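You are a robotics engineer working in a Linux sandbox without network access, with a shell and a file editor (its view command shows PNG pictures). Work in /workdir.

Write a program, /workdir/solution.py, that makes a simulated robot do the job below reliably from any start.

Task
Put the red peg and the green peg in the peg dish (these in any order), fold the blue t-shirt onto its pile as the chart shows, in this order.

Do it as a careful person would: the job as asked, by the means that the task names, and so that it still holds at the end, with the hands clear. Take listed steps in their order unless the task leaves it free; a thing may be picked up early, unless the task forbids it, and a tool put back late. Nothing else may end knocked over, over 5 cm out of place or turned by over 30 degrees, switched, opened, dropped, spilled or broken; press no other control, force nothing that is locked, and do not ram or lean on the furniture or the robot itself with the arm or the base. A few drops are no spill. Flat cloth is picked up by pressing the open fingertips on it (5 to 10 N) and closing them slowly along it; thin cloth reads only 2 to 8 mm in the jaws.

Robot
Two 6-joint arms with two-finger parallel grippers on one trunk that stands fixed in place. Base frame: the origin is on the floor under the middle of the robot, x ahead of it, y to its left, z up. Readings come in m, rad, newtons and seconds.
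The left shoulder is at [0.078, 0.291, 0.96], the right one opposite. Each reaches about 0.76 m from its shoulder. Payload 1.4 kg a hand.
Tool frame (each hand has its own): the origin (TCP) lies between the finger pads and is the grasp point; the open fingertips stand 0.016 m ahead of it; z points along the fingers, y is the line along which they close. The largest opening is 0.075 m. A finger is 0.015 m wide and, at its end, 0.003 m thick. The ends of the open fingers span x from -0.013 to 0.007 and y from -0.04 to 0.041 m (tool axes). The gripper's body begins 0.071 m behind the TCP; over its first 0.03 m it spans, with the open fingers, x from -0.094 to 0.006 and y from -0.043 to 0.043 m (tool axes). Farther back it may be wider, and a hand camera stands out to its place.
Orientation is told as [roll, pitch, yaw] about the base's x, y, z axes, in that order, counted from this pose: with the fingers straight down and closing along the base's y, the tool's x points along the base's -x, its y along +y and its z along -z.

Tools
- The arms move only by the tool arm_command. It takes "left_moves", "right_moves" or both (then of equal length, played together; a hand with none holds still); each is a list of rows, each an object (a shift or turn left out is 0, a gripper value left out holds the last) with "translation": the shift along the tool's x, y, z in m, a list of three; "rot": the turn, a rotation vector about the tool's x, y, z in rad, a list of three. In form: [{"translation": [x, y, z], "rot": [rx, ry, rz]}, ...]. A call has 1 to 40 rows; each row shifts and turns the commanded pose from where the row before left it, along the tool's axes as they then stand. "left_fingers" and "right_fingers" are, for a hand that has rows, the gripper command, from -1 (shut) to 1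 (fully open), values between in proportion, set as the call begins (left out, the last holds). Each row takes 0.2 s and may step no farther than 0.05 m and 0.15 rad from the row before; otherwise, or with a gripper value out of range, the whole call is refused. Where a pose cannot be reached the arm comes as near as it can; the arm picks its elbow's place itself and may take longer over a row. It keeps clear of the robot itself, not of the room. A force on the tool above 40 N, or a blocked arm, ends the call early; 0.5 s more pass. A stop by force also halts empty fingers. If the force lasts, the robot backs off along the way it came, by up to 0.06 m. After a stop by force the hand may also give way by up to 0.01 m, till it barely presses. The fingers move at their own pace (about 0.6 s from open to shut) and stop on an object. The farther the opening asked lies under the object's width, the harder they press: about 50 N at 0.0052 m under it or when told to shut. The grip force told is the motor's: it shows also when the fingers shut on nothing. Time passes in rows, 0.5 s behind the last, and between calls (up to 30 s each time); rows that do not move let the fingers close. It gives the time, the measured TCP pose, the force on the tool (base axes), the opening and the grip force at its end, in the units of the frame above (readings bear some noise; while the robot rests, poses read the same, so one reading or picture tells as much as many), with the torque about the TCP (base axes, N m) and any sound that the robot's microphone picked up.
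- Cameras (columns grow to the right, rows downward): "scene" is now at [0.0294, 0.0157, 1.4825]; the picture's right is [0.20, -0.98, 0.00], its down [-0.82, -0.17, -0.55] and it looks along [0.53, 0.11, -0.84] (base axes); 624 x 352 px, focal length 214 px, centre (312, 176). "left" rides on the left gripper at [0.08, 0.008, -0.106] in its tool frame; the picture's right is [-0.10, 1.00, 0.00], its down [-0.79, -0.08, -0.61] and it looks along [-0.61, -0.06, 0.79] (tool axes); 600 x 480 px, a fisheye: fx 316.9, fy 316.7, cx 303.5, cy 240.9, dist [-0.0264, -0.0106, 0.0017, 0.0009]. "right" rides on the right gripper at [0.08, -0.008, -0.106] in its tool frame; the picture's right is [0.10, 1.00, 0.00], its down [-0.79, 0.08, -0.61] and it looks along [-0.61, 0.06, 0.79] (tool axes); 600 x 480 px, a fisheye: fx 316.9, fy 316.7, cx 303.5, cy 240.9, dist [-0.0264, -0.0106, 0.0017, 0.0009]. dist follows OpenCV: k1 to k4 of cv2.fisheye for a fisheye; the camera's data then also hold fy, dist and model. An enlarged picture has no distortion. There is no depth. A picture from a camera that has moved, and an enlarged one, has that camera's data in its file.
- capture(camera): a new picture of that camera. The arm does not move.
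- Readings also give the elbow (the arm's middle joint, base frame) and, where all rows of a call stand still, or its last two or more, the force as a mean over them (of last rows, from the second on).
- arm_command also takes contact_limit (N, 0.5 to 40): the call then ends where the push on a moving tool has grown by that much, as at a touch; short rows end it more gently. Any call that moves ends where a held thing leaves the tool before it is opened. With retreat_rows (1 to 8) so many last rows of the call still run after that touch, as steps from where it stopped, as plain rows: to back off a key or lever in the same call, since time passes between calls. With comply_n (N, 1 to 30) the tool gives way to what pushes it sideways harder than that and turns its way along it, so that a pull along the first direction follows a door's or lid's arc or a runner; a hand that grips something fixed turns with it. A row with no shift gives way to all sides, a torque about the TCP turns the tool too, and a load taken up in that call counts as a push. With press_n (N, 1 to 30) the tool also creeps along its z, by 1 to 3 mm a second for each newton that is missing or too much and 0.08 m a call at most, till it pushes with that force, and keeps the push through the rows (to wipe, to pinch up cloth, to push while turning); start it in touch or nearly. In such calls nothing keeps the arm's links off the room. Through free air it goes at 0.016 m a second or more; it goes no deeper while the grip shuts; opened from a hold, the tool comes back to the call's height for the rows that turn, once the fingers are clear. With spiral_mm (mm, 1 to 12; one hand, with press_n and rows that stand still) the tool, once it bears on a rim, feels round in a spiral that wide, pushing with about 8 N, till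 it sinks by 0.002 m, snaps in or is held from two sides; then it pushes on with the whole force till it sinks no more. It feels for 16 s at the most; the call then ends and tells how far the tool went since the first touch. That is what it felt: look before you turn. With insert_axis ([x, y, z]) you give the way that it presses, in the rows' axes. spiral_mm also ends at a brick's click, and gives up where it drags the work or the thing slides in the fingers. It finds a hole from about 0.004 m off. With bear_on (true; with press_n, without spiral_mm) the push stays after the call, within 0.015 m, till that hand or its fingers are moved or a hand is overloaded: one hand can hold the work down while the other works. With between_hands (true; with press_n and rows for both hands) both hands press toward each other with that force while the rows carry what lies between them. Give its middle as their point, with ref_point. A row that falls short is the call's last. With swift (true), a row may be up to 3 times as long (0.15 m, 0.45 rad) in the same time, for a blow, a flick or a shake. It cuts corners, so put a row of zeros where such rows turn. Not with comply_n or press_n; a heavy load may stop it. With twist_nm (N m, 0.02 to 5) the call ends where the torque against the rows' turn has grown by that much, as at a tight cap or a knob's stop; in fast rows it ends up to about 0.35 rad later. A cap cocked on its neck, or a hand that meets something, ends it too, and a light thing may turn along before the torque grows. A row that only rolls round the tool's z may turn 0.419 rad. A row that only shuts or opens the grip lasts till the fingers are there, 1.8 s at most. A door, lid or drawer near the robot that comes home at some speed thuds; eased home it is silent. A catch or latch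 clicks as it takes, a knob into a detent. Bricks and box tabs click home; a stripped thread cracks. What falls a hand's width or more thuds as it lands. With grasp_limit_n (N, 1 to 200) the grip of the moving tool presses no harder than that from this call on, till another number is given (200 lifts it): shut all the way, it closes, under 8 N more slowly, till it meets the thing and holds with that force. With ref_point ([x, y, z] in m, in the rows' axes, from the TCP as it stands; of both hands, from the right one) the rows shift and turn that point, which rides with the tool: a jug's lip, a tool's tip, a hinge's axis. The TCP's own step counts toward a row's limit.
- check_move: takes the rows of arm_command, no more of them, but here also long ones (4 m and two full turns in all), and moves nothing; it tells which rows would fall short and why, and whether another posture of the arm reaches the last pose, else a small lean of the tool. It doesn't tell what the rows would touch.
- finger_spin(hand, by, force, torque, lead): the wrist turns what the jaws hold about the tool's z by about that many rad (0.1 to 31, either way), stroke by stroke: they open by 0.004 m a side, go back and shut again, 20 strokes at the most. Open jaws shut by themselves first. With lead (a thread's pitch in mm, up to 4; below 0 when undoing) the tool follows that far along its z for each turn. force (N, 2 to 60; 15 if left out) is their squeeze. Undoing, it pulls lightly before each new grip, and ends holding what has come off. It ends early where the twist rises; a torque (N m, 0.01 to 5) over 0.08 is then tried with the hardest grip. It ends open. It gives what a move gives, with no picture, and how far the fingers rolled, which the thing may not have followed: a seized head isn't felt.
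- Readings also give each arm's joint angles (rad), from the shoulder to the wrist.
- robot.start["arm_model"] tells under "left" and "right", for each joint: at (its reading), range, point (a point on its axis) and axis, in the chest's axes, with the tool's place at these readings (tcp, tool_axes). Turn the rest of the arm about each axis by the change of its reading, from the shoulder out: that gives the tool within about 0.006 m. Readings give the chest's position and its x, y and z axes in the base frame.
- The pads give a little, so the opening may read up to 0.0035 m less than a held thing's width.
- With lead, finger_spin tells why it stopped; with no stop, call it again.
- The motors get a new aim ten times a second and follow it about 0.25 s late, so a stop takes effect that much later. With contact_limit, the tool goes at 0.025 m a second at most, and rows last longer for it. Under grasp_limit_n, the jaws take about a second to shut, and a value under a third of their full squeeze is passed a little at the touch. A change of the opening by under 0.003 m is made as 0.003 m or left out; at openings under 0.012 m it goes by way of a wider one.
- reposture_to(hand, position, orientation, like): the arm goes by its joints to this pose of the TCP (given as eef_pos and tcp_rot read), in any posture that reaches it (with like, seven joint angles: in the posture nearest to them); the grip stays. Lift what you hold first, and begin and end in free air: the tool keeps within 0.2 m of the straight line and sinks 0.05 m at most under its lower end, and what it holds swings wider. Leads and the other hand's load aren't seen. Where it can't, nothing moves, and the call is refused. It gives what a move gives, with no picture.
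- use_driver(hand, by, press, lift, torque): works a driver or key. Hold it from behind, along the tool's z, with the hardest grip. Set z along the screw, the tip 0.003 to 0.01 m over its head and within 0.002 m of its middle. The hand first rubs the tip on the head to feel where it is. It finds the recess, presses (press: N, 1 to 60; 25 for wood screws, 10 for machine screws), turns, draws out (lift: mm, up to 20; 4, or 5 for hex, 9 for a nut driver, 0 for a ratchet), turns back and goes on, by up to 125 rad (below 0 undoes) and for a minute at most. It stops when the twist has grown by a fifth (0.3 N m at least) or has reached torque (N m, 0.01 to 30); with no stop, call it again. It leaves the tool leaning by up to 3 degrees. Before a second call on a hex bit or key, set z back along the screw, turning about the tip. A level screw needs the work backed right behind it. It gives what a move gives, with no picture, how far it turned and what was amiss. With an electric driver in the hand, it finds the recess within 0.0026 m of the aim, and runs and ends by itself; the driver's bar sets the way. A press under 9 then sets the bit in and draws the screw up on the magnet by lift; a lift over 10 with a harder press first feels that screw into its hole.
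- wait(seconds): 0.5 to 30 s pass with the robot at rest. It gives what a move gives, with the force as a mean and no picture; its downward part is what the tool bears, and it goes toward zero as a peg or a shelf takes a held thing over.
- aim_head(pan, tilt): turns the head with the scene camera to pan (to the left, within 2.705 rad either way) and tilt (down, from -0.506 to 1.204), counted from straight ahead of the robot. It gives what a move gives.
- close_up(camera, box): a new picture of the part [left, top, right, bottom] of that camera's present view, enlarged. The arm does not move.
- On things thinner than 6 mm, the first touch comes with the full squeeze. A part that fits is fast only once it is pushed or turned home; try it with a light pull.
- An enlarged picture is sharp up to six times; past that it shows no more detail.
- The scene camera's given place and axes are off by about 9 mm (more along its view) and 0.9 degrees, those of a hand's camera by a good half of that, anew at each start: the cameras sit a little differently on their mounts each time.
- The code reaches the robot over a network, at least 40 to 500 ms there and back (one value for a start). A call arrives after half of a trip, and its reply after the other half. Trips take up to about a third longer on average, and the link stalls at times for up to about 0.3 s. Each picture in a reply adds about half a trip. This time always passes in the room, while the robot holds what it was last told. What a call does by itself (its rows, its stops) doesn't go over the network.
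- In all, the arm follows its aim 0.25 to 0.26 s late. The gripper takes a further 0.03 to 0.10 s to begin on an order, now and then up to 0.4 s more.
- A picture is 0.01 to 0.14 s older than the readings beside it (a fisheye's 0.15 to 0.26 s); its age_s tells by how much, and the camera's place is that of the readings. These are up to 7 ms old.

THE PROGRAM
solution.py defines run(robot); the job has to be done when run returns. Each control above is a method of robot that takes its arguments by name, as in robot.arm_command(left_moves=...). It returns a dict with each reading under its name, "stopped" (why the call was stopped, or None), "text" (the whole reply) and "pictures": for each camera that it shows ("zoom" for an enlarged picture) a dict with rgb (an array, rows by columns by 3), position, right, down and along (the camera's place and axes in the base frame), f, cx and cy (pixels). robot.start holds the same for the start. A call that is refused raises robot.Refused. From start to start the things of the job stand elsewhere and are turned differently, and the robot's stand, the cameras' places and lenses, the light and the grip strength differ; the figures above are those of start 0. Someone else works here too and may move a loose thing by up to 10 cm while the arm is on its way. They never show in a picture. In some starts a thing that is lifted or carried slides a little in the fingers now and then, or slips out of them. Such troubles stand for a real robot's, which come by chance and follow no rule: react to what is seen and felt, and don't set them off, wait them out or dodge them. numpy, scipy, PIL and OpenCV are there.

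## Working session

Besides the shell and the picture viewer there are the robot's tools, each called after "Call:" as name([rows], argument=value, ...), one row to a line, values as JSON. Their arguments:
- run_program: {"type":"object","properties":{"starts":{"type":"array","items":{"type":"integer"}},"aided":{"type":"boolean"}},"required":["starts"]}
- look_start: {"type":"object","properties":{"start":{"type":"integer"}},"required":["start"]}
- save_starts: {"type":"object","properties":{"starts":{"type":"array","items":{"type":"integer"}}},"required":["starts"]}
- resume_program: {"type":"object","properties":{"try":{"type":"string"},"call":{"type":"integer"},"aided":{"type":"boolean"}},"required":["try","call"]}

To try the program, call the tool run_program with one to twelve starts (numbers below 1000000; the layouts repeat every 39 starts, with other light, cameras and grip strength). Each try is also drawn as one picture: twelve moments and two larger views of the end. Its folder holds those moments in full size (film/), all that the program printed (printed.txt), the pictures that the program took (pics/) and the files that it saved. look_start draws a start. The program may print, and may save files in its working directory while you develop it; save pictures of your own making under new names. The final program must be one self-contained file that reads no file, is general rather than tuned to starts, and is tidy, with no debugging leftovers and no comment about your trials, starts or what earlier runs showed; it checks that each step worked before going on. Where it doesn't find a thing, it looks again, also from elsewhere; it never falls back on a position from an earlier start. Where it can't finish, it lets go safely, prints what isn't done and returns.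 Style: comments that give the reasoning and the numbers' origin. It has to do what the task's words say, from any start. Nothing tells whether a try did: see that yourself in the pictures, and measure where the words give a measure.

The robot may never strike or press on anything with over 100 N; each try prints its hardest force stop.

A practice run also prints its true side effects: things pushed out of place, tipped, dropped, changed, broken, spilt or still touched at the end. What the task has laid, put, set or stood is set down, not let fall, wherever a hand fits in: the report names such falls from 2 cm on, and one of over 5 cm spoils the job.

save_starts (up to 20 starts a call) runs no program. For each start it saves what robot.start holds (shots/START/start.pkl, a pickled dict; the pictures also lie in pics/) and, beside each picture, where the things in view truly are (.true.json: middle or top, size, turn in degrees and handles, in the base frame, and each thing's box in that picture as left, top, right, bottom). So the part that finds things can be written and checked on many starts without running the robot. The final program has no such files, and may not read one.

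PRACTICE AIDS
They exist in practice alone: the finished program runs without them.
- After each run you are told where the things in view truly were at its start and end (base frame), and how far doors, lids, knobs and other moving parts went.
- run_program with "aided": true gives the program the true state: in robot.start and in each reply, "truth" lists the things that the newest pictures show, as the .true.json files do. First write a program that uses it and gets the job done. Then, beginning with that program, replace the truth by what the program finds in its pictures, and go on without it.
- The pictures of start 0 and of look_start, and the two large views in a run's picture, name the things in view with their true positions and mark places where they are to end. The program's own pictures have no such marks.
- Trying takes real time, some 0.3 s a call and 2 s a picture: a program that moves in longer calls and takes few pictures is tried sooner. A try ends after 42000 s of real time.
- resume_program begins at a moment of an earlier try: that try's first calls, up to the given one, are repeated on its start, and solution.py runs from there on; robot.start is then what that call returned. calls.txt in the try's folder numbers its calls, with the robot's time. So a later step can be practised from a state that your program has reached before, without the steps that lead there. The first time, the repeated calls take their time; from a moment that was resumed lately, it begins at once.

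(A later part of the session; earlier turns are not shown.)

```bash
cd /workdir; cat p/e_arms.py p/f_push.py; cat tools/dev.py
```

```text
# ---------------------------------------------------------------- the robot
# Each joint trails its command by LAG_BIAS +- LAG_FRICTION (rad), by the way it last turned.
LAG_BIAS = np.array([0.0, 0.003, -0.005, 0.004, -0.001, 0.0])
LAG_FRICTION = np.array([0.004, 0.012, 0.011, 0.008, 0.006, 0.006])
PARK = np.array([inverse(hand, np.array([0.162, 0.473 * SIDE[hand], 1.024]),
                         tool_axes(1.05 * SIDE[hand], 0.2)) for hand in BOTH])


class Body:
    """Arms and cameras: plays joint paths as rows, and takes pictures."""

    def __init__(self, robot):
        self.robot, self.reading, self.room = robot, robot.start, Room()
        self.aim = self.joints()              # what the arms were last told
        self.refusal = ''                     # the reply to the last rows, if the robot cut them short
        self.mounts = ([], [])                # measured errors of the hand cameras' places
        self.offsets = ([np.zeros(2)], [np.zeros(2)])   # where a hand found things, less where the head did
        self.pinched = [DOWN, DOWN]           # tool axes in which the held cloth lies untwisted
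        for hand in BOTH:
            self._correct_mount(hand, View(robot.start['pictures'][HANDS[hand]]))

    def pose(self, hand):
        axes = Rotation.from_euler('xyz', self.reading[HANDS[hand] + '_tcp_rot']).as_matrix() @ DOWN
        return self.reading[HANDS[hand] + '_eef_pos'] + TIP * axes[:, 2], axes

    def joints(self):
        return np.array([inverse(hand, *self.pose(hand)) for hand in BOTH])

    def tip(self, hand):
        return self.pose(hand)[0]

    def offset(self, hand):
        """Where this hand finds things, less where the head sees them."""
        return np.median(self.offsets[hand][-5:], 0)

    def opening(self, hand):
        return self.reading[HANDS[hand] + '_gripper_width']

    def force(self, hand):
        return np.array(self.reading[HANDS[hand] + '_contact_force'])

    def _send(self, path, hands, opening, **options):
        call = {}
        for hand in hands:
            tip, axes, _ = forward(hand, np.vstack([self.aim[hand], path[:, hand]]))
            back = np.swapaxes(axes[:-1], 1, 2)
            shifts = (back @ np.diff(tip - TIP * axes[..., 2], axis=0)[..., None])[..., 0]
            turns = Rotation.from_matrix(back @ axes[1:]).as_rotvec()
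            call[HANDS[hand] + '_moves'] = [{'translation': shift, 'rot': turn} for shift, turn
                                            in zip(shifts.tolist(), turns.tolist())]
            if opening is not None:
                call[HANDS[hand] + '_fingers'] = float(2 * opening / FULL_OPENING - 1)
        self.reading = self.robot.arm_command(**call, **options)
        # After a stop the robot counts on from where the arms are.
        self.refusal = self.reading['text'] if 'hand out of reach' in self.reading['text'] else ''
        done = not (self.reading['stopped'] or self.refusal)
        self.aim[hands] = (path[-1] if done else self.joints())[hands]
        for hand in hands if self.refusal else []:
            self._settle(hand)
        return done

    def _settle(self, hand):
        """Make the present pose the commanded one, which is unknown after rows that fell short."""
        self.aim[hand], name = self.joints()[hand], HANDS[hand]
        with contextlib.suppress(self.robot.Refused):
            self.reading = self.robot.reposture_to(hand=name, position=self.reading[name + '_eef_pos'],
                                                   orientation=self.reading[name + '_tcp_rot'])

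    def play(self, path, hands, speed=0.24, opening=None, **options):
        """Follow a joint path from where the arms are, at one speed or one for each of its legs.

        False if a stop ended it.
        """
        hands, path = list(hands), np.array(path)
        path[1:] += LAG_BIAS + LAG_FRICTION * np.tanh(np.diff(path, axis=0) / 0.008)
        path[0] = self.aim
        knots = np.arange(len(path))
        fine = np.linspace(0, knots[-1], 8 * knots[-1] + 1)

        def along(where):
            return np.apply_along_axis(lambda q: np.interp(where, knots, q), 0, path)

        tip, axes, _ = forward(np.array(hands), along(fine)[:, hands])
        # A row lasts 0.2 s, and may shift 0.05 m and turn 0.15 rad, or three times that if swift.
        swift = np.max(speed) > 0.245
        shift = length(np.diff(tip - TIP * axes[..., 2], axis=0))
        shift /= 0.2 * np.repeat(speed * np.ones(knots[-1]), 8)[:, None]
        turn = length(np.diff(axes, axis=0).reshape(len(fine) - 1, -1, 9)) / np.sqrt(2)
        rows = np.r_[0, np.cumsum(np.maximum(shift, turn / (0.3 if swift else 0.14)).max(1) + 1e-6)]
        path = along(np.interp(np.linspace(0, rows[-1], int(rows[-1]) + 2)[1:], rows, fine))
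        if swift:
            options['swift'] = True
        return all(self._send(path[k:k + 40], hands, opening, **options)
                   for k in range(0, len(path), 40))

    def fingers(self, hands, opening, **options):
        """Open or shut the jaws. Rows that creep by a hair take less time than one that stands still."""
        self._send(self.aim + 0.0004 * np.array([1, -1, 0])[:, None, None], list(hands), opening, **options)

    def grasp(self, hand, force):
        """Shut the jaws with a limited force. They are slow at that, so wait till they rest."""
        for _ in range(4):
            before = self.opening(hand)
            self._send(self.aim[None], [hand], 0.0, grasp_limit_n=force)
            if abs(self.opening(hand) - before) < 0.002:
                break

    def lead(self, tracks, twist=0.1, turns=None, **options):
        """Lead the tips through {hand: points}; twist tells how firmly they keep their axes."""
        path, fault = plan_carry(self.room, self.joints(), tracks, turns, twist)
        note('lead fault', fault)  #dev
        while not self.play(path, tracks, **options) and self.refusal and self._keep_wider():
            passed = np.argmin(sum(length(track - self.tip(hand)) for hand, track in tracks.items()))
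            rest = {hand: track[min(passed + 1, len(track) - 1):] for hand, track in tracks.items()}
            path, options = plan_carry(self.room, self.joints(), rest)[0], {'speed': 0.15}
        self.room.wider[:] = 0

    def _keep_wider(self):
        """After a stop, keep farther from the other arm if that was in the way, else from the room."""
        self.room.wider[int('other arm' in self.refusal)] += 1.5 * MARGIN
        return self.room.wider.sum() < 4 * MARGIN

    def press(self, targets, force, opening=None):
        """Bring the tips down to {hand: point} and push on what is there with about that force.

        The soft arm is commanded past the point; where the surface proves to be lower than
        reckoned, the force falls short and the push is renewed from where the hand has got to.
        """
        tracks = {hand: point + np.outer([0.025, 0.012, 0], UP) for hand, point in targets.items()}
        path, fault = plan_carry(self.room, self.joints(), tracks, twist=0.1)
        note('press fault', fault)  #dev
        hands, speed = list(targets), [0.2, 0.1, 0.04, 0.05]        # a faster touch is a knock
        for _ in range(3):
            pushed = [pressing(hand, path[-1, hand], force) for hand in BOTH]
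            self.play([*path, pushed], hands, speed, opening)
            hands = [hand for hand in hands if not 0.75 * force < self.force(hand)[2] < force + 6]
            if not hands:
                break
            path, speed = self.joints()[None], 0.05

    def transit(self, goals, speed=0.45, **options):
        """Go to joint goals {hand: q} through free air; after a stop, by a wider way."""
        while True:
            path, fault = plan_transit(self.room, self.joints(), goals)
            note('transit fault', fault)  #dev
            done = fault < 2 * MARGIN and self.play(path, goals, speed, **options)
            if done or not self._keep_wider():
                break
        self.room.wider[:] = 0
        if not done:
            raise Blocked('there is no free way for the arms')

    def parked(self, hand):
        return np.abs(self.aim[hand] - PARK[hand]).max() < 0.1

    def park(self, hands=BOTH):
        """Take the hands out of the scene camera's view."""
        if away := {hand: PARK[hand] for hand in hands if not self.parked(hand)}:
            self.transit(away)

    def scene(self, region=None):
        """A picture from the head, enlarged to some points on the table if they are given."""
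        if region is None:
            self.wide = View(self.robot.capture(camera='scene')['pictures']['scene'])
            return self.wide
        pixels, size = self.wide.pixels(at_height(region, TABLE)), self.wide.rgb.shape[1::-1]
        box = np.clip([pixels.min(0), pixels.max(0)], 0, size).astype(int)
        return View(self.robot.close_up(camera='scene', box=box.ravel().tolist())['pictures']['zoom'])

    def hand_view(self, hand):
        """A picture from a hand, in which places compare well with that hand's readings."""
        picture = self.robot.capture(camera=HANDS[hand])['pictures'][HANDS[hand]]
        return self._correct_mount(hand, View(picture))

    def _correct_mount(self, hand, view):
        """Shift the camera so that it sees the two fingertips where they are."""
        tip, axes = self.pose(hand)
        dark = (view.light < np.log(75)) & ~view.blue
        labels = cv2.connectedComponents(cv2.medianBlur(dark.astype(np.uint8), 5))[1]
        column, row = view.pixels(tip - 0.096 * axes[:, 2]).astype(int)
        gripper = dark & (labels == np.bincount(labels[row - 30:row, column - 40:column + 40].ravel(),
                                                dark[row - 30:row, column - 40:column + 40].ravel()).argmax())
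        view.hidden = cv2.dilate((gripper | (view.light < np.log(16))).astype(np.uint8), np.ones((9, 9))) > 0
        half = self.opening(hand) / 2 + 0.0015
        tips = tip + np.array([[0.005, -half, 0], [0.005, half, 0]]) @ axes.T
        expected, seen = view.pixels(tips), []
        for column, row in expected.astype(int):
            rows, columns = np.nonzero(gripper[row - 45:row + 40, column - 35:column + 35])
            if len(rows) and 0 < rows.min() and np.count_nonzero(rows < rows.min() + 8) < 90:
                seen.append([column - 35 + columns[rows < rows.min() + 3].mean(), row - 45 + rows.min()])
        if half > 0.018 and len(seen) == 2 and length(np.diff(seen - expected, axis=0)[0]) < 16:
            rays = view.rays(seen)
            off_ray = np.eye(3) - rays[:, :, None] * rays[:, None, :]
            self.mounts[hand].append(axes.T @ np.linalg.solve(
                off_ray.sum(0) + 0.02 * np.eye(3), np.einsum('kij,kj', off_ray, tips - view.position)))
            note('mount', hand, self.mounts[hand][-1] * 1000)  #dev
        if self.mounts[hand]:
            view.position += axes @ np.median(self.mounts[hand], 0)
        return view


# ---------------------------------------------------------------- sliding the pile and the dish
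# Both may stand where the shirt has to be spread, and the pile where only one hand reaches it.
# They are slid as far as need be, and back again in the end.
PILE_SIZE, DISH_SIZE = np.array([0.212, 0.176]), np.array([0.13, 0.12])
PUSH_GAP = 0.035        # the fingers come down this far from a side, which covers the head camera's error
CORNERS = np.array([[1, 1], [-1, 1], [-1, -1], [1, -1], [1, 1]]) / 2
# All pushes that are considered: the way, the side, the slant off its normal (with more, the
# fingers slide along the side), and the turn on the way.
WAYS, SIDES, SLANTS, TURNS = (a.ravel() for a in np.meshgrid(
    np.geomspace(0.008, 0.22, 13), np.arange(4) * np.pi / 2, np.linspace(-0.25, 0.25, 5),
    np.linspace(-3, 3, 5), indexing='ij'))
TURNS = TURNS * WAYS


def placed(points, middle, angle):
    """Points (ahead, to the left) of a thing, for one or many poses of it."""
    ahead = heading(np.asarray(angle))[..., None, :]
    return middle[..., None, :] + points[:, :1] * ahead + points[:, 1:] * across(ahead)


class Box:
    """The pile or the dish: where it stands, where it was found, and how it is slid."""

    def __init__(self, body, name, colour_map, size, top, middle, angle):
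        self.body, self.name, self.colour_map, self.size, self.top = body, name, colour_map, size, top
        self.middle, self.angle = middle, angle
        self.border = along_border(CORNERS * size, 0.012)
        self.shortfall = {}                 # by how much pushes fell short, for each hand and side
        self.beside = np.zeros(MAP_SHAPE, bool)     # map of what has its colour but is no part of it
        self.locate()
        self.home = (self.middle, self.angle)

    def locate(self):
        """Look for the box round where it should be.

        The head sees the near sides low and the far sides high, so the outline is taken at
        two thirds of the height. A shirt on top makes that up to 0.01 m wider all round.
        """
        view = self.body.scene(self.middle + 0.27 * heading(np.arange(8) * np.pi / 4))
        seen = self.colour_map(view, (TABLE + 2 * self.top) / 3) & ~self.beside
        fits = [fit_shape(grown(seen, -rim), self.border, self.middle, self.angle, 0.12, 0.5) for rim in (0, 0.01)]
        misfit, self.middle, self.angle = min(fits, key=lambda fit: fit[0])
        note(self.name, self.middle, np.degrees(self.angle), 'misfit', misfit)  #dev
        if misfit > 0.016:
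            raise Trouble(f'the {self.name} is not in sight')
        corners = placed(CORNERS * self.size, self.middle, self.angle)
        self.map = polygon(corners)
        self.cover = hull(self.map | polygon(view.cast(view.pixels(at_height(corners, self.top)), TABLE)))
        self.body.room.put(self.name, self.map, self.top)

    def from_home(self, middle, angle):
        return length(middle - self.home[0]) + self.size[0] / 2 * np.abs(wrap(angle - self.home[1]))

    def best_pose(self, cost):
        """Of the poses within 0.35 m and 0.4 rad of the present one, that of the least cost."""
        x, y, turn = (a.ravel() for a in np.meshgrid(*[np.linspace(-0.35, 0.35, 71)] * 2, np.linspace(-0.4, 0.4, 9)))
        middles, angles = self.middle + np.stack([x, y], -1), self.angle + turn
        best = np.argmin(cost(middles, angles))
        return middles[best], angles[best]

    def _drag_path(self, middle, angle):
        """The best hand, and its joints on the way, for drawing the box to a pose."""
        room, shares = self.body.room, np.linspace(0, 1, 7)
        turns, best = shares * (angle - self.angle), (np.inf, None)
        tracks = placed(np.array([[0, 0], [-0.03, 0], [-0.06, 0], [0.04, 0]]),
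                        self.middle + np.outer(shares, middle - self.middle), self.angle + turns)
        for hand, k in itertools.product(BOTH, range(tracks.shape[1])):
            track = at_height(tracks[:, k] + self.body.offset(hand), self.top)
            costs, poses = grips(room, hand, track[0], self.angle + np.pi / 2, np.pi / 2, 0.5)
            axes = forward(hand, poses)[1]
            path = inverse(hand, track[:, None], np.array([turned(axes, turn) for turn in turns]))
            costs += (0.15 * k + 10 * beyond(np.maximum(JOINT_MIN - path, path - JOINT_MAX)).max((0, 2))
                      + 100 * beyond(MARGIN - room.clearance(forward(hand, path)[2])).max((0, 2)))
            if costs.size and costs.min() < best[0]:
                best = (costs.min(), (hand, path[:, np.argmin(costs)]))
        if best[1] is None:
            raise Trouble(f'the {self.name} is out of reach')
        note('drag hand', best[1][0], 'cost', best[0])  #dev
        return best[1]

    def drag(self, cost):
        """Lay the open fingers on the box and draw it to the pose of the least cost.

        At 13 N the folded shirts hold better on each other than on the table.
        """
        body = self.body
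        for _ in range(3):
            middle, angle = self.best_pose(cost)
            note('drag goal', middle, np.degrees(angle), 'cost', cost(self.middle, self.angle), '->', cost(middle, angle))  #dev
            if cost(self.middle, self.angle) < cost(middle, angle) + 0.018:
                return
            with body.room.touching(self.name):
                hand, path = self._drag_path(middle, angle)
                tips = forward(hand, path)[0]
                body.transit({hand: shifted(hand, path[0], 0.05 * UP)}, opening=FULL_OPENING)
                body.press({hand: tips[0]}, 13.0)
                # The soft arm trails a dragging command by some 0.035 m, so that reaches farther.
                error, lead = body.tip(hand) - tips[0], at_height(0.035 * unit((tips[-1] - tips[0])[:2]), 0.0)
                rows = np.tile(body.joints(), (len(path), 1, 1))
                rows[1:, hand] = [pressing(hand, shifted(hand, q, error + lead), 13.0) for q in path[1:]]
                body.play(rows, [hand], 0.1)
                note('drag short', tips[-1] + error - body.tip(hand))  #dev
                self.middle, self.angle = middle + (body.tip(hand) - error - tips[-1])[:2], angle
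                body.lead({hand: [body.tip(hand) + 0.05 * UP]})
                body.park()
            self.locate()

    def _contacts(self):
        """Where each push meets its side, and whether that is possible.

        Friction under a sliding box acts at its corners, so a force whose line passes the middle
        at d bends its way by d / (half diagonal)^2 for each metre. Two fingertips carry the
        force anywhere between them.
        """
        inward, across_side = heading(self.angle + SIDES), np.abs(np.sin(SIDES)) > 0.5
        deep, wide = self.size[1 * across_side] / 2, self.size[1 * ~across_side] / 2
        wanted = -((deep ** 2 + wide ** 2) * TURNS / WAYS + deep * np.sin(SLANTS)) / np.cos(SLANTS)
        aside = np.clip(wanted, 0.055 - wide, wide - 0.055)
        return aside[:, None] * across(inward) - deep[:, None] * inward, np.abs(wanted - aside) < 0.03

    def _pose(self, k, contact):
        """The best hand, joints and opening with which push k begins, or None.

        The flat side of the fingers faces the box, or their slanting side if they lean well
        back. Where they lean sideways for reach they are brought together, so that the upper
        fingertip stays below the top of the lowest shirt.
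        """
        inward = heading(self.angle + SIDES[k])
        lead, lean = (a.ravel() for a in np.meshgrid([-0.05, -0.2, 0.55], np.linspace(-0.7, 0.7, 15)))
        axes = tool_axes(bearing(inward) + np.pi * (lead < 0), lead)
        axes = Rotation.from_rotvec(np.outer(lean, at_height(inward, 0.0))).as_matrix() @ axes
        opening = np.minimum(FULL_OPENING, 0.01 / (np.abs(np.sin(lean)) + 1e-6))
        heights = TABLE + 0.009 + opening / 2 * np.abs(np.sin(lean))
        tips = np.stack([self.middle + contact - PUSH_GAP * inward, self._track(k, contact)[-1]])
        q = inverse(BOTH[:, None, None], at_height(tips, 0.0)[:, None] + np.outer(heights, UP),
                    np.stack([axes, turned(axes, TURNS[k])]))
        spare = np.minimum(q - JOINT_MIN, JOINT_MAX - q).min((1, 3))
        cost = 2 * lean ** 2 + (lead + 0.2) ** 2 + 2 * np.maximum(0.2 - spare, 0)
        for hand, way in sorted(zip(*np.nonzero(spare > 0.02)), key=cost.__getitem__)[:6]:
            if self.body.room.clearance(forward(hand, q[hand, :, way])[2]).min() > MARGIN / 2:
                return hand, q[hand, 0, way], opening[way]
        return None

    def _track(self, k, contact):
        shares = np.linspace(0, 1, 5)
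        ahead = heading(self.angle + SIDES[k] + SLANTS[k] + shares * TURNS[k] / 2)
        return (self.middle + shares[:, None] * WAYS[k] * ahead
                + length(contact) * heading(bearing(contact) + shares * TURNS[k]))

    def _plan(self, cost, room_left):
        """The first of the two pushes that lower the cost most, or None if none is worth making."""
        contacts, possible = self._contacts()
        _, short, spots = np.unique(np.round(contacts / 0.03), True, True, axis=0)
        possible &= np.array([self._pose(k, contacts[k]) is not None for k in short])[spots.ravel()]
        pushes = np.flatnonzero(possible)
        effort = 0.008 + WAYS[pushes] * (0.02 + 0.2 * SLANTS[pushes] ** 2) + 0.01 * np.abs(TURNS[pushes])

        def after(middle, angle):
            return (middle + WAYS[pushes, None] * heading(angle + (SIDES + SLANTS + TURNS / 2)[pushes]),
                    angle + TURNS[pushes])

        middles, angles = after(self.middle, self.angle)
        once = cost(middles, angles)
        twice = np.min(cost(*after(middles[:, None], angles[:, None])) + effort, -1, initial=np.inf)
        total = effort + np.minimum(once, 0.92 * twice + 0.08 * once) + 3 * np.maximum(-room_left(middles), 0)
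        for best in np.argsort(total)[:200]:
            if total[best] > cost(self.middle, self.angle) - 0.006:
                break
            if pose := self._pose(pushes[best], contacts[pushes[best]]):
                return pushes[best], contacts[pushes[best]], *pose
        return None

    def push(self, cost, free):
        """Push the box by its sides to where the cost of its middle and angle is least.

        free maps the distance to other things and to the table's edge.
        """
        body, spare = self.body, min(sample(free, self.middle), self.size[1] / 2 + 0.01)
        for _ in range(8):
            with body.room.touching(self.name):
                plan = self._plan(cost, lambda middles: sample(free, middles) - spare)
            if not plan:
                return
            k, contact, hand, q, opening = plan
            inward, key, track = heading(self.angle + SIDES[k]), (hand, SIDES[k]), self._track(k, contact)
            goal = track[-1] - length(contact) * heading(bearing(contact) + TURNS[k])
            note('push', self.name, 'side', round(SIDES[k] / np.pi * 2), 'slant', SLANTS[k], 'way', WAYS[k], 'turn', np.degrees(TURNS[k]), 'expect', goal, 'hand', hand, 'opening', opening, 'short', self.shortfall.get(key))  #dev
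            above = (self.top - TABLE + 0.03) * UP
            body.transit({hand: shifted(hand, q, above)}, opening=opening)
            tip, axes, _ = forward(hand, q)
            track = tip + at_height(track - track[0] + (PUSH_GAP + self.shortfall.get(key, 0.0)) * inward, 0.0)
            back = track[-1] - at_height(0.025 * inward, 0.0)
            turns = np.array([turned(axes, share * TURNS[k]) for share in (0, 0, 0, 0.25, 0.5, 0.75, 1, 1, 1)])
            with body.room.touching(self.name):
                body.lead({hand: [tip + 0.025 * UP, tip, *track, back, back + above]}, turns={hand: turns},
                          speed=[0.12, 0.04, 0.06] + [0.1] * 5 + [0.2])
            body.room.put(self.name, self.map | (length(MAP_POINTS - goal) < self.size[0] / 2), self.top)
            body.park()
            self.middle, self.angle = goal, self.angle + TURNS[k]
            self.locate()
            self.shortfall[key] = np.clip(self.shortfall.get(key, 0.0) + (goal - self.middle) @ inward, -0.025, 0.03)


def find_pile(body, table):
    """The pile is the print with an outline of the right size round it; its angle is that of the collar."""
    view = body.scene(MAP_POINTS[grown(table.shirt | table.pile, 0.03)][::50])
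    cloth, border = cloth_map(view, PILE_TOP - 0.014), along_border(CORNERS * PILE_SIZE, 0.012)
    fits = [fit_shape(cloth, border, sun, angle, 0.024, 0.4) for sun, angle in find_prints(view, PILE_TOP)]
    if not fits:
        raise Trouble('the pile is not in sight')
    return Box(body, 'pile', cloth_map, PILE_SIZE, PILE_TOP, *min(fits, key=lambda fit: fit[0])[1:])


# ---- development only
import time as _time, builtins as _b, pickle as _pk, traceback as _tb
np.set_printoptions(precision=3, suppress=True, linewidth=220)
_log = open('log.txt', 'w')
_T0 = _time.time(); CAP = 55; import os as _os, re as _re; START = int(_re.findall(r'\d+', _os.getcwd())[-1])
def note(*a): _b.print('   #', *[round(float(x), 4) if isinstance(x, (float, np.floating)) else x for x in a], file=_log, flush=True)
def dump(name, img): cv2.imwrite(name + '.png', img)
class Spy:
    def __init__(s, r): s.r = r; s.start = r.start; s.Refused = r.Refused; s.n = 0; s.body = None; s.truth = r.start.get('truth'); s.cpu = _time.process_time()
    def __getattr__(s, name):
        def call(**kw):
            if _time.time() - _T0 > CAP * 60: raise TimeoutError('dev cap')
            t = _time.time(); cpu = _time.process_time() - s.cpu; r = getattr(s.r, name)(**kw); s.n += 1; s.truth = r.get('truth', s.truth)
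            hs = [h for h in HANDS if h + '_moves' in kw and h + '_eef_pos' in r]
            msg = f"{s.n:3d} t={r.get('t')} cpu {cpu:.1f} real {_time.time() - t:.0f} {name} " + ' '.join(f'{k}={len(v) if "moves" in k else round(v, 2) if isinstance(v, float) else v}' for k, v in kw.items())
            for h in hs: msg += f"\n      {h[0]} p={np.array(r[h + '_eef_pos'])} F={r[h + '_contact_force']} w={r[h + '_gripper_width']}"
            for l in r['text'].split('\n'):
                if l and not l.startswith(('t:', 'chest', 'head', 'left_', 'right_', 'left joints allow', 'right joints allow', 'stops so far')) and name not in ('capture', 'close_up'): msg += '\n      !! ' + l[:600]
            _b.print(msg, file=_log, flush=True); s.cpu = _time.process_time(); return r
        return call
def true(body, name='blue t-shirt'):
    return next((t for t in body.robot.truth or [] if t['name'] == name and 'centre' in t), None)
_send0 = Body._send
def _send1(s, path, hands, opening, **o):
    ok = _send0(s, path, hands, opening, **o)
    note('lag mm', *[((s.pose(h)[0] - forward(h, s.aim[h])[0]) * 1000).round(0) for h in hands], 'mrad', *[((s.aim[h] - s.joints()[h]) * 1000).round(0) for h in hands]); return ok
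Body._send = _send1
_run = run
def run(robot):
    try: main(Spy(robot))
    except Exception: note(_tb.format_exc())
def look(body, tag):
    p = np.array([body.tip(h) for h in BOTH if np.abs(body.aim[h] - PARK[h]).max() > 0.2]); m = p.mean(0)
    c = body.wide.pixels(m - UP * max(m[2] - TABLE - 0.04, 0) / 2 + [0.04, 0, 0]); r = np.array([110, 62]) * (1.4 if m[2] > 1.05 else 1.0)
    body.robot.close_up(camera='scene', box=np.clip([c - r, c + r], 0, [624, 352]).astype(int).ravel().tolist()); tell(body, tag)
def tell(body, tag):
    t = true(body); note('TRUE', tag, t and {k: t.get(k) for k in ('own_corners', 'neck', 'lies_open', 'top_z', 'size', 'centre', 'yaw')}, 'tips', body.tip(0), body.tip(1))
PEEK = False
def peek(body, hands):
    if PEEK:
        for h in hands: body.robot.capture(camera=HANDS[h])
def resumed(robot):
    robot.start = dict(robot.start); robot.start['pictures'] = {h: robot.capture(camera=h)['pictures'][h] for h in HANDS}
    return Body(robot)
def slabs(body): note('TRUE', [(t['name'][:6], t['centre'], t.get('yaw', t.get('turn_deg'))) for t in body.robot.truth or [] if t['name'] in ('folded blue t-shirt', 'peg dish') and 'centre' in t])
```

```bash
cd /workdir; cat p/c_plan.py p/d_see.py
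```

```text
# ---------------------------------------------------------------- maps and motion planning
CELL = 0.002                                     # side of a map cell, m
MAP_ORIGIN, MAP_SHAPE = np.array([-0.1, -0.9]), (550, 900)     # rows along x, columns along y
MAP_POINTS = MAP_ORIGIN + CELL * np.stack(np.indices(MAP_SHAPE), -1)
# The trunk's shoulder plate, with the 0.017 m that the robot itself keeps from it.
PLATE = np.array([[-0.3, -0.427, 0.853], [0.174, 0.427, 0.912]])
MARGIN = 0.012                                   # covers the arms' lag and reading errors
ROOMY = 0.045                                    # the clearance that is kept where it costs little
BOTH = np.array([LEFT, RIGHT])


def sample(field, xy):
    cells = np.moveaxis((np.asarray(xy)[..., :2] - MAP_ORIGIN) / CELL, -1, 0)
    flat = ndimage.map_coordinates(field, cells.reshape(2, -1), float, order=1, mode='nearest')
    return flat.reshape(cells.shape[1:])


def distance_to(mask):
    """Distance of each map cell from a region, below zero inside it."""
    outside, inside = (cv2.distanceTransform(m.astype(np.uint8), cv2.DIST_L2, 5)
                       for m in (mask == 0, mask != 0))
    return np.clip((outside - inside) * CELL, -1, 1)


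def box_distance(excess):
    return length(np.maximum(excess, 0)) + np.minimum(excess.max(-1), 0)


class Room:
    """What the arms keep clear of: table, trunk, and named blocks that stand on the table."""

    def __init__(self):
        self.blocks = {}
        self.touched = ()                 # the blocks that are being worked on, and are not avoided
        self.wider = np.zeros(2)          # further distance to keep from the room, and between the arms

    def put(self, name, mask, top):
        self.blocks[name] = (distance_to(mask), top)

    @contextlib.contextmanager
    def touching(self, *names):
        self.touched = names
        try:
            yield
        finally:
            self.touched = ()

    def clearance(self, balls):
        """Free space round each ball; the two finger balls may touch the table."""
        free = box_distance(np.abs(balls - PLATE.mean(0)) - np.ptp(PLATE, axis=0) / 2)
        free[..., 2:] = np.minimum(free[..., 2:], balls[..., 2:, 2] - TABLE)
        for name, (field, top) in self.blocks.items():
            if name not in self.touched:
                free = np.minimum(free, box_distance(np.stack([sample(field, balls), balls[..., 2] - top], -1)))
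        return free - RADII


def arm_gaps(a, b):
    """Free space between each ball of one arm and each of the other."""
    square = (np.sum(a * a, -1)[..., :, None] + np.sum(b * b, -1)[..., None, :]
              - 2 * a @ np.swapaxes(b, -1, -2))
    return np.sqrt(np.maximum(square, 0)) - ARM_RADII[:, None] - ARM_RADII


def refine(room, path, fixed, points, axes, pull, twist):
    """Bend a joint path (steps, hands, joints) toward wanted tips and axes (Gauss-Newton).

    pull and twist weigh the points and axes; what is marked fixed stays. The weights put
    joint ranges and clearance first, then the points, the axes and smoothness. Returns the
    path and its worst fault in metres: a point missed, or a ball far inside the margin.
    """
    steps = len(path)
    loose = np.repeat(~fixed.ravel(), 6)
    change = np.diff(np.eye(steps), axis=0)
    smooth = np.kron(0.03 ** 2 * change.T @ change, np.diag([1, 1, 1, 0.4, 0.4, 0.3] * 2))
    probes = 1e-4 * np.vstack([np.zeros(12), np.eye(12)]).reshape(13, 1, 2, 6)

    def errors(q, wider=room.wider):
        tip, now, balls = forward(BOTH, q)
        gaps = arm_gaps(balls[..., 0, :, :], balls[..., 1, :, :]) - wider[1] - MARGIN / 2     # both arms stray
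        free = np.minimum(room.clearance(balls) - wider[0], np.stack([gaps.min(-1), gaps.min(-2)], -2))
        turn = (now - axes) * twist[..., None, None]
        return np.concatenate([pull[..., None] * (tip - points),
                               -2 * beyond(MARGIN - free) - 0.15 * beyond(ROOMY - free),
                               turn[..., 1], turn[..., 2],
                               2 * (q - np.clip(q, JOINT_MIN, JOINT_MAX))], -1)

    def cost(q):
        return np.sum(errors(q) ** 2) + q.ravel() @ smooth @ q.ravel()

    worst, damping = cost(path), 1e-3
    for _ in range(30):
        error = errors(path + probes).reshape(13, steps, -1)
        slope = np.moveaxis(error[1:] - error[0], 0, 1) / 1e-4
        normal = smooth.copy()
        for k, block in enumerate(slope @ np.swapaxes(slope, 1, 2)):
            normal[12 * k:12 * k + 12, 12 * k:12 * k + 12] += block
        descent = -(slope @ error[0][..., None]).ravel() - smooth @ path.ravel()
        normal, before = normal[np.ix_(loose, loose)], worst
        for _ in range(7):
            trial = path.copy()
            trial.reshape(-1)[loose] += np.linalg.solve(normal + damping * np.eye(len(normal)),
                                                        descent[loose])
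            if (value := cost(trial)) < worst:
                path, worst, damping = trial, value, damping / 4
                break
            damping = damping * 6 + 1e-5
        if before - worst < 0.003 * before:
            break
    path = np.where(fixed[..., None], path, np.clip(path, JOINT_MIN - 0.02, JOINT_MAX + 0.02))
    error = errors(path, (0, 0))
    fault = np.maximum(length(error[..., :3]) * (pull >= 1), -error[..., 3:3 + len(RADII)].min(-1) / 2)
    return path, np.max(fault * ~fixed)


def plan_transit(room, start, goals, height=TABLE + 0.115):
    """A path to joint goals {hand: q} that climbs steeply and crosses above the heap."""
    end = np.array([goals.get(hand, start[hand]) for hand in BOTH])
    share = 0.5 - 0.5 * np.cos(np.linspace(0, np.pi, 14))
    path = start + share[:, None, None] * (end - start)
    points, axes, _ = forward(BOTH, path)
    ramps = [points[k, :, 2] + 3 * length((points - points[k])[..., :2]) for k in (0, -1)]
    points[..., 2] = np.maximum(points[..., 2], np.minimum(height, np.minimum(*ramps)))
    fixed = np.tile([hand not in goals for hand in BOTH], (len(path), 1))
    fixed[[0, -1]] = True
    weights = np.ones(fixed.shape)
    return refine(room, path, fixed, points, axes, 0.2 * weights, 0.01 * weights)


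def plan_carry(room, start, tracks, turns=None, twist=0.012):
    """A path on which tips follow {hand: points} and keep their axes, or take on {hand: axes}."""
    steps = 1 + len(next(iter(tracks.values())))
    path = np.tile(start, (steps, 1, 1))
    points, axes, _ = forward(BOTH, path)
    fixed = np.ones((steps, 2), bool)
    for hand, track in tracks.items():
        points[1:, hand], fixed[1:, hand] = track, False
    for hand, end in (turns or {}).items():
        if end.ndim == 2:
            turn = Rotation.from_matrix(end @ axes[0, hand].T).as_rotvec()
            end = Rotation.from_rotvec(np.linspace(0 * turn, turn, steps)[1:]).as_matrix() @ axes[0, hand]
        axes[1:, hand] = end
    weights = np.ones(fixed.shape)
    # The search ends in the nearest hollow, so it begins at the wanted poses, or else at the start.
    wanted = np.clip(np.unwrap(inverse(BOTH, points, axes), axis=0), JOINT_MIN, JOINT_MAX)
    best = refine(room, np.where(fixed[..., None], path, wanted), fixed, points, axes, weights, twist * weights)
    if best[1] > MARGIN / 2:
        best = min(best, refine(room, path, fixed, points, axes, weights, twist * weights), key=lambda plan: plan[1])
    return best


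def grips(room, hand, point, closing, slack, max_tilt, later=None):
    """Poses with both fingertips level at a point, best first: their costs and joints.

    closing is the wanted direction of the jaws' travel, and slack how far it may be off;
    max_tilt is passed only where nothing else reaches.
    later is a place that the hand should also reach with that grip, and its turn on the way.
    """
    off, flip, tilt = (a.ravel() for a in np.meshgrid(
        np.linspace(-1, 1, 15), (-0.5 * np.pi, 0.5 * np.pi), np.linspace(-1, 1, 19) * (max_tilt + 0.225)))
    axes = tool_axes(closing + off * slack + flip, tilt)
    tip = point + 0.007 * np.abs(np.sin(tilt))[:, None] * UP
    q = inverse(hand, np.stack([tip, tip + 0.04 * UP]), axes)
    spare = np.minimum(q - JOINT_MIN, JOINT_MAX - q).min((0, 2))
    free = room.clearance(forward(hand, q[0])[2]).min(-1)
    cost = (0.5 * off ** 2 + 4 * tilt ** 2 + 25 * beyond(np.abs(tilt) - max_tilt) + 0.05 * q[0, :, 5] ** 2
            + 2 * beyond(0.15 - spare) + 30 * beyond(2 * MARGIN - free) + 100 * beyond(MARGIN - free))
    if later is not None:
        then = inverse(hand, later[0], turned(axes, later[1]))
        cost += 15 * length(forward(hand, then)[0] - later[0]) + 3 * beyond(np.abs(then[:, 5]) - JOINT_MAX[5])
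    order = [k for k in np.argsort(cost) if spare[k] > 0 and free[k] > MARGIN / 2]
    return cost[order], q[0, order]


def shifted(hand, q, by):
    """The joints for the pose of q moved by a vector."""
    tip, axes, _ = forward(hand, q)
    return inverse(hand, tip + by, axes)


def best_pair(options, rises, wider):
    """Of each hand's grips the cheapest two that keep the arms apart.

    That also holds when they are lifted by their rises, and when either hand trails the other upward.
    """
    if not all(len(cost) for cost, _ in options):
        return None
    costs, poses = zip(*([a[::len(a) // 130 + 1] for a in option] for option in options))
    shares = ([0, 1, 0.4, 0], [0, 1, 0, 0.4])
    balls = [forward(hand, np.stack([shifted(hand, q, share * rises[hand] * UP) for share in shares[hand]], 1))[2]
             .astype(np.float32) for hand, q in enumerate(poses)]
    gap = np.array([arm_gaps(left, balls[RIGHT]).min((1, 2, 3)) for left in balls[LEFT]]) - wider
    cost = costs[LEFT][:, None] + costs[RIGHT] + 15 * beyond(ROOMY - gap) + 100 * beyond(2 * MARGIN - gap)
    i, j = np.unravel_index(np.argmin(np.where(gap > 0, cost, np.inf)), cost.shape)
    note('pair gap', gap[i, j] + wider, 'cost', cost[i, j])  #dev
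    return (poses[LEFT][i], poses[RIGHT][j]) if gap[i, j] > 0 else None


# ---------------------------------------------------------------- seeing
class View:
    """One picture: its geometry, and the colour classes of its pixels."""

    def __init__(self, picture):
        self.rgb = np.asarray(picture['rgb'])
        self.position = np.array(picture['position'], float)
        self.axes = np.array([picture[k] for k in ('right', 'down', 'along')], float)
        self.focal = np.array([picture['f'], picture.get('fy', picture['f'])])
        self.centre = np.array([picture['cx'], picture['cy']])
        self.fisheye = picture['dist'] if picture.get('model') == 'fisheye' else None
        # Logarithms of colour ratios do not change with shade; the 6 calms dark pixels.
        red, green, blue = np.moveaxis(
            np.log(cv2.GaussianBlur(self.rgb.astype(np.float32), (0, 0), 0.7) + 6), -1, 0)
        r, b = red - green, blue - green
        self.warmth, self.light = r - b, np.maximum(np.maximum(red, green), blue)
        self.vivid = np.abs(r)
        # Wood reads r = 0 to 0.2 and b = -0.1 to -0.4; each limit is about half way to a thing.
        lit = self.light > np.log(30)
        self.red = lit & (r + 0.5 * b > 0.25) & (r > 0.35)
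        self.green = lit & (r < -0.12) & (b < -0.2) & (r + b < -0.5)
        self.yellow = lit & (b < -0.9) & (np.abs(r - 0.1) < 0.3)
        self.blue = lit & (b - r > 0.42) & (b > 0.08)
        # The printed sun is paler than the dish, but has blue all round it.
        within_blue = ndimage.binary_fill_holes(ndimage.binary_dilation(self.blue, iterations=2))
        self.sun = within_blue & (b < -0.55) & (np.abs(r - 0.1) < 0.3)

    def _radius(self, angle):
        if self.fisheye is None:
            return np.tan(np.minimum(angle, 1.5))
        return angle * np.polyval(np.r_[self.fisheye[::-1], 1], angle ** 2)

    def pixels(self, points):
        local = (points - self.position) @ self.axes.T
        off_axis = length(local[..., :2]) + 1e-9
        scale = self._radius(np.arctan2(off_axis, local[..., 2])) / off_axis
        return self.centre + self.focal * local[..., :2] * scale[..., None]

    def rays(self, pixels):
        offset = (np.asarray(pixels, float) - self.centre) / self.focal
        table = np.linspace(0, 1.4, 400)
        angle = np.interp(length(offset), self._radius(table), table)
        return at_height(unit(offset) * np.sin(angle)[..., None], np.cos(angle)) @ self.axes

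    def cast(self, pixels, z):
        """Where the pixels' rays meet the level z."""
        rays = self.rays(pixels)
        return (self.position + rays * (z - self.position[2]) / np.minimum(rays[..., 2:], -0.02))[..., :2]

    def on_level(self, z, *images, points=MAP_POINTS):
        """Pixel images laid out as maps, as if all they show lay at the level z."""
        where = np.clip(self.pixels(at_height(points, z)), -9, 9999).astype(np.float32)
        maps = [cv2.remap(image.astype(np.float32), where, None, cv2.INTER_LINEAR) for image in images]
        return [m > 0.5 if image.dtype == bool else m for m, image in zip(maps, images)]


def disc(radius):
    return cv2.getStructuringElement(cv2.MORPH_ELLIPSE, (2 * round(radius / CELL) + 1,) * 2)


def grown(mask, by):
    """A map region grown by some metres, or shrunk if they are below zero."""
    return (cv2.dilate if by > 0 else cv2.erode)(mask.astype(np.uint8), disc(abs(by))) > 0


def area(mask):
    return np.count_nonzero(mask) * CELL ** 2


def parts(mask, least):
    """The connected parts of a map region that cover at least some square metres, largest first."""
    _, labels, facts, _ = cv2.connectedComponentsWithStats(mask.astype(np.uint8))
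    sizes = facts[1:, cv2.CC_STAT_AREA] * CELL ** 2
    return [labels == k + 1 for k in np.argsort(-sizes) if sizes[k] >= least]


def outline(mask):
    """The outer border of a region's largest part, anticlockwise, in metres."""
    borders = cv2.findContours(mask.astype(np.uint8), cv2.RETR_EXTERNAL, cv2.CHAIN_APPROX_NONE)[0]
    return MAP_ORIGIN + CELL * max(borders, key=cv2.contourArea)[:, 0, ::-1]


def polygon(corners):
    cells = np.round(16 * (np.asarray(corners) - MAP_ORIGIN) / CELL).astype(np.int32)
    return cv2.fillPoly(np.zeros(MAP_SHAPE, np.uint8), [cells[:, ::-1]], 1, shift=4) > 0


def hull(mask):
    return polygon(cv2.convexHull(MAP_POINTS[mask].astype(np.float32))[:, 0])


def rectangle(mask):
    """Middle, size (short, long) and direction of the long side of the least box round a region."""
    middle, size, degrees = cv2.minAreaRect(MAP_POINTS[mask].astype(np.float32))
    return np.array(middle), np.sort(size), np.radians(degrees + 90 * (size[0] < size[1]))


def box_of(mask, up):
    """Middle, direction, width and length of a boxy region that lies within 0.35 rad of a direction.

    The outermost 2 % at each side do not count, so that a small tip does not move the box.
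    """
    ups = heading(bearing(up) + np.linspace(-0.35, 0.35, 71))
    axes = np.stack([across(ups), ups], 1)
    low, high = np.percentile(axes @ MAP_POINTS[mask].T, [2, 98], axis=-1)
    best = np.argmin(ndimage.uniform_filter1d(np.prod(high - low, -1), 7))
    return (low + high)[best] / 2 @ axes[best], ups[best], *(high - low)[best] / 0.96


def straight_side(mask, outward):
    """A point on the longest straight piece of a region's border that faces about outward,
    that piece's own normal, and its length."""
    border = outline(mask)
    normals = -across(unit(np.roll(border, -5, 0) - np.roll(border, 5, 0)))
    border = border[(normals @ outward > 0.85) & ((border - MAP_POINTS[mask].mean(0)) @ outward > 0)]
    if len(border) < 10:
        return MAP_POINTS[mask].mean(0), outward, 0.0
    reach = heading(bearing(outward) + np.linspace(-0.3, 0.3, 41)) @ border.T
    on_line = (np.abs(reach[:, ::3, None] - reach[:, None]) < 0.004).reshape(-1, len(border))
    points = border[on_line[np.argmax(on_line.sum(1))]]
    normal = np.linalg.eigh(np.cov(points.T))[1][:, 0]
    normal *= np.sign(normal @ outward)
    return points.mean(0) + CELL / 2 * normal, normal, len(points) * CELL


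def along_border(corners, step):
    """Points at even steps on the lines through some corners."""
    way = np.r_[0, np.cumsum(length(np.diff(corners, axis=0)))]
    return np.stack([np.interp(np.arange(0, way[-1], step), way, a) for a in np.transpose(corners)], -1)


def fit_shape(mask, shape, middle, angle, span, swing):
    """Shift and turn points, from a guessed pose, till they lie on a region's border.

    Returns their root mean square distance from it, and the pose. No point counts for more
    than 0.02 m, so that a part may be hidden or touch something else.
    """
    field = np.minimum(np.abs(distance_to(mask)), 0.02) ** 2
    for span, step, swing, turns in ((span, 0.012, swing, 21), (0.014, 0.002, swing / 8, 11)):
        steps = np.arange(-span, span + 1e-6, step)
        middles = middle + np.stack(np.meshgrid(steps, steps), -1).reshape(-1, 2)
        angles = angle + np.linspace(-swing, swing, turns)
        misfit = np.array([sample(field, middles[:, None] + shape @ [way, across(way)]).mean(1)
                           for way in heading(angles)])
        i, j = np.unravel_index(np.argmin(misfit), misfit.shape)
        middle, angle = middles[j], angles[i]
    return np.sqrt(misfit.min()), middle, angle


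def cloth_map(view, z=TABLE):
    """Map of the blue cloth, with its print: all that is less warm than wood between blue."""
    blue, warmth, light = view.on_level(z, view.blue, view.warmth, view.light)
    blue = grown(grown(blue, -0.002), 0.002)
    closed = grown(grown(blue, 0.016), -0.016)
    ring = grown(closed, 0.03) & ~closed & (light > np.log(90))
    if not ring.any():
        return blue
    pale = (warmth < np.median(warmth[ring]) - 0.2) & (light > np.log(90))
    return ndimage.binary_fill_holes(blue | closed & pale)


def find_front(view, things):
    """Map of how far each cell lies behind the table's front edge.

    The edge is the longest straight step from dim to bright that has all things behind it.
    If none shows, the table reaches under the trunk.
    """
    light = cv2.GaussianBlur(view.on_level(TABLE, view.light)[0], (0, 0), 2)
    seen = ~grown((light < np.log(85)) | things, 0.014) & (length(MAP_POINTS - [0.3, 0]) < 0.65)
    slope = np.stack(np.gradient(light), -1)
    seen &= length(slope) > 0.008
    points, slope, held = MAP_POINTS[seen], unit(slope[seen]), MAP_POINTS[things][::20]
    best = (0.3 * 0.004 / CELL ** 2, heading(0.0), 0.1)      # an edge shows for 0.3 m at least
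    for inward in heading(np.radians(np.arange(-70, 70, 0.5))):
        along = slope @ inward
        votes, steps = np.histogram(points @ inward, 200, (-0.2, 0.6),
                                    weights=np.sign(along) * (np.abs(along) > 0.95))
        votes = np.convolve(votes, [0.25, 0.5, 0.25], 'same') * (steps[1:] < np.min(held @ inward) + 0.02)
        if votes.max() > best[0]:
            best = (votes.max(), inward, steps[np.argmax(votes) + 1])
    return MAP_POINTS @ best[1] - best[2]


def find_chart(view, things, depth):
    """Map of the chart, which stands on the table and is less warm in colour than the wood."""
    warmth, light = (cv2.medianBlur(m, 5) for m in view.on_level(TABLE, view.warmth, view.light))
    ring = grown(things, 0.05) & ~grown(things, 0.025) & (depth > 0.02) & (light > np.log(90))
    pale = ((warmth < np.median(warmth[ring]) - 0.12) & (light > np.median(light[ring]) - 0.3)
            & (np.abs(depth - 0.47) < 0.27) & ~grown(things, 0.01) & (length(MAP_POINTS) < 1.0))
    writing = np.abs(cv2.Laplacian(light, cv2.CV_32F))
    found = parts(grown(grown(pale, 0.008), -0.028), 0.004)
    if not found:
        return np.zeros(MAP_SHAPE, bool)
    return hull(grown(max(found, key=lambda part: writing[part].sum()), 0.022))


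def find_cloths(view):
    """Maps of the broad blue things within reach, from left to right."""
    blue = cloth_map(view) & (length(MAP_POINTS - [0.1, 0]) < 0.85)
    cores = parts(grown(blue, -0.024), 0.0005)
    found = [grown(core, 0.04) & blue for core in cores if length(MAP_POINTS[core].mean(0)) < 0.85]
    return sorted(found, key=lambda part: -MAP_POINTS[part][:, 1].mean())


def find_prints(view, z):
    """The suns of face-up shirts: where each is, and the direction from the waves under it to it."""
    yellow, blue, light = view.on_level(z, view.sun, view.blue, view.light)
    white = ~blue & ~yellow & (light > np.log(110)) & grown(cloth_map(view, z), -0.006)
    prints = []
    for part in parts(grown(yellow, -0.004), 0.0002):
        sun = MAP_POINTS[part].mean(0)
        waves = MAP_POINTS[white & (np.abs(length(MAP_POINTS - sun) - 0.07) < 0.022)]
        if len(waves) > 30:
            prints.append((sun, bearing(sun - waves.mean(0))))
    return prints


def dish_map(view, z):
    """Map of the yellow dish as if it lay at the level z; empty if it does not show."""
    yellow = grown(grown(view.on_level(z, view.yellow)[0], 0.006), -0.006)
    found = parts(yellow & (length(MAP_POINTS) < 1.0), 0.006)
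    return hull(found[0]) if found else np.zeros(MAP_SHAPE, bool)


def find_dish(view):
    """Map of the yellow dish at the height of its rim, or None."""
    dish = dish_map(view, TABLE + 0.025)
    return dish if dish.any() else None
```

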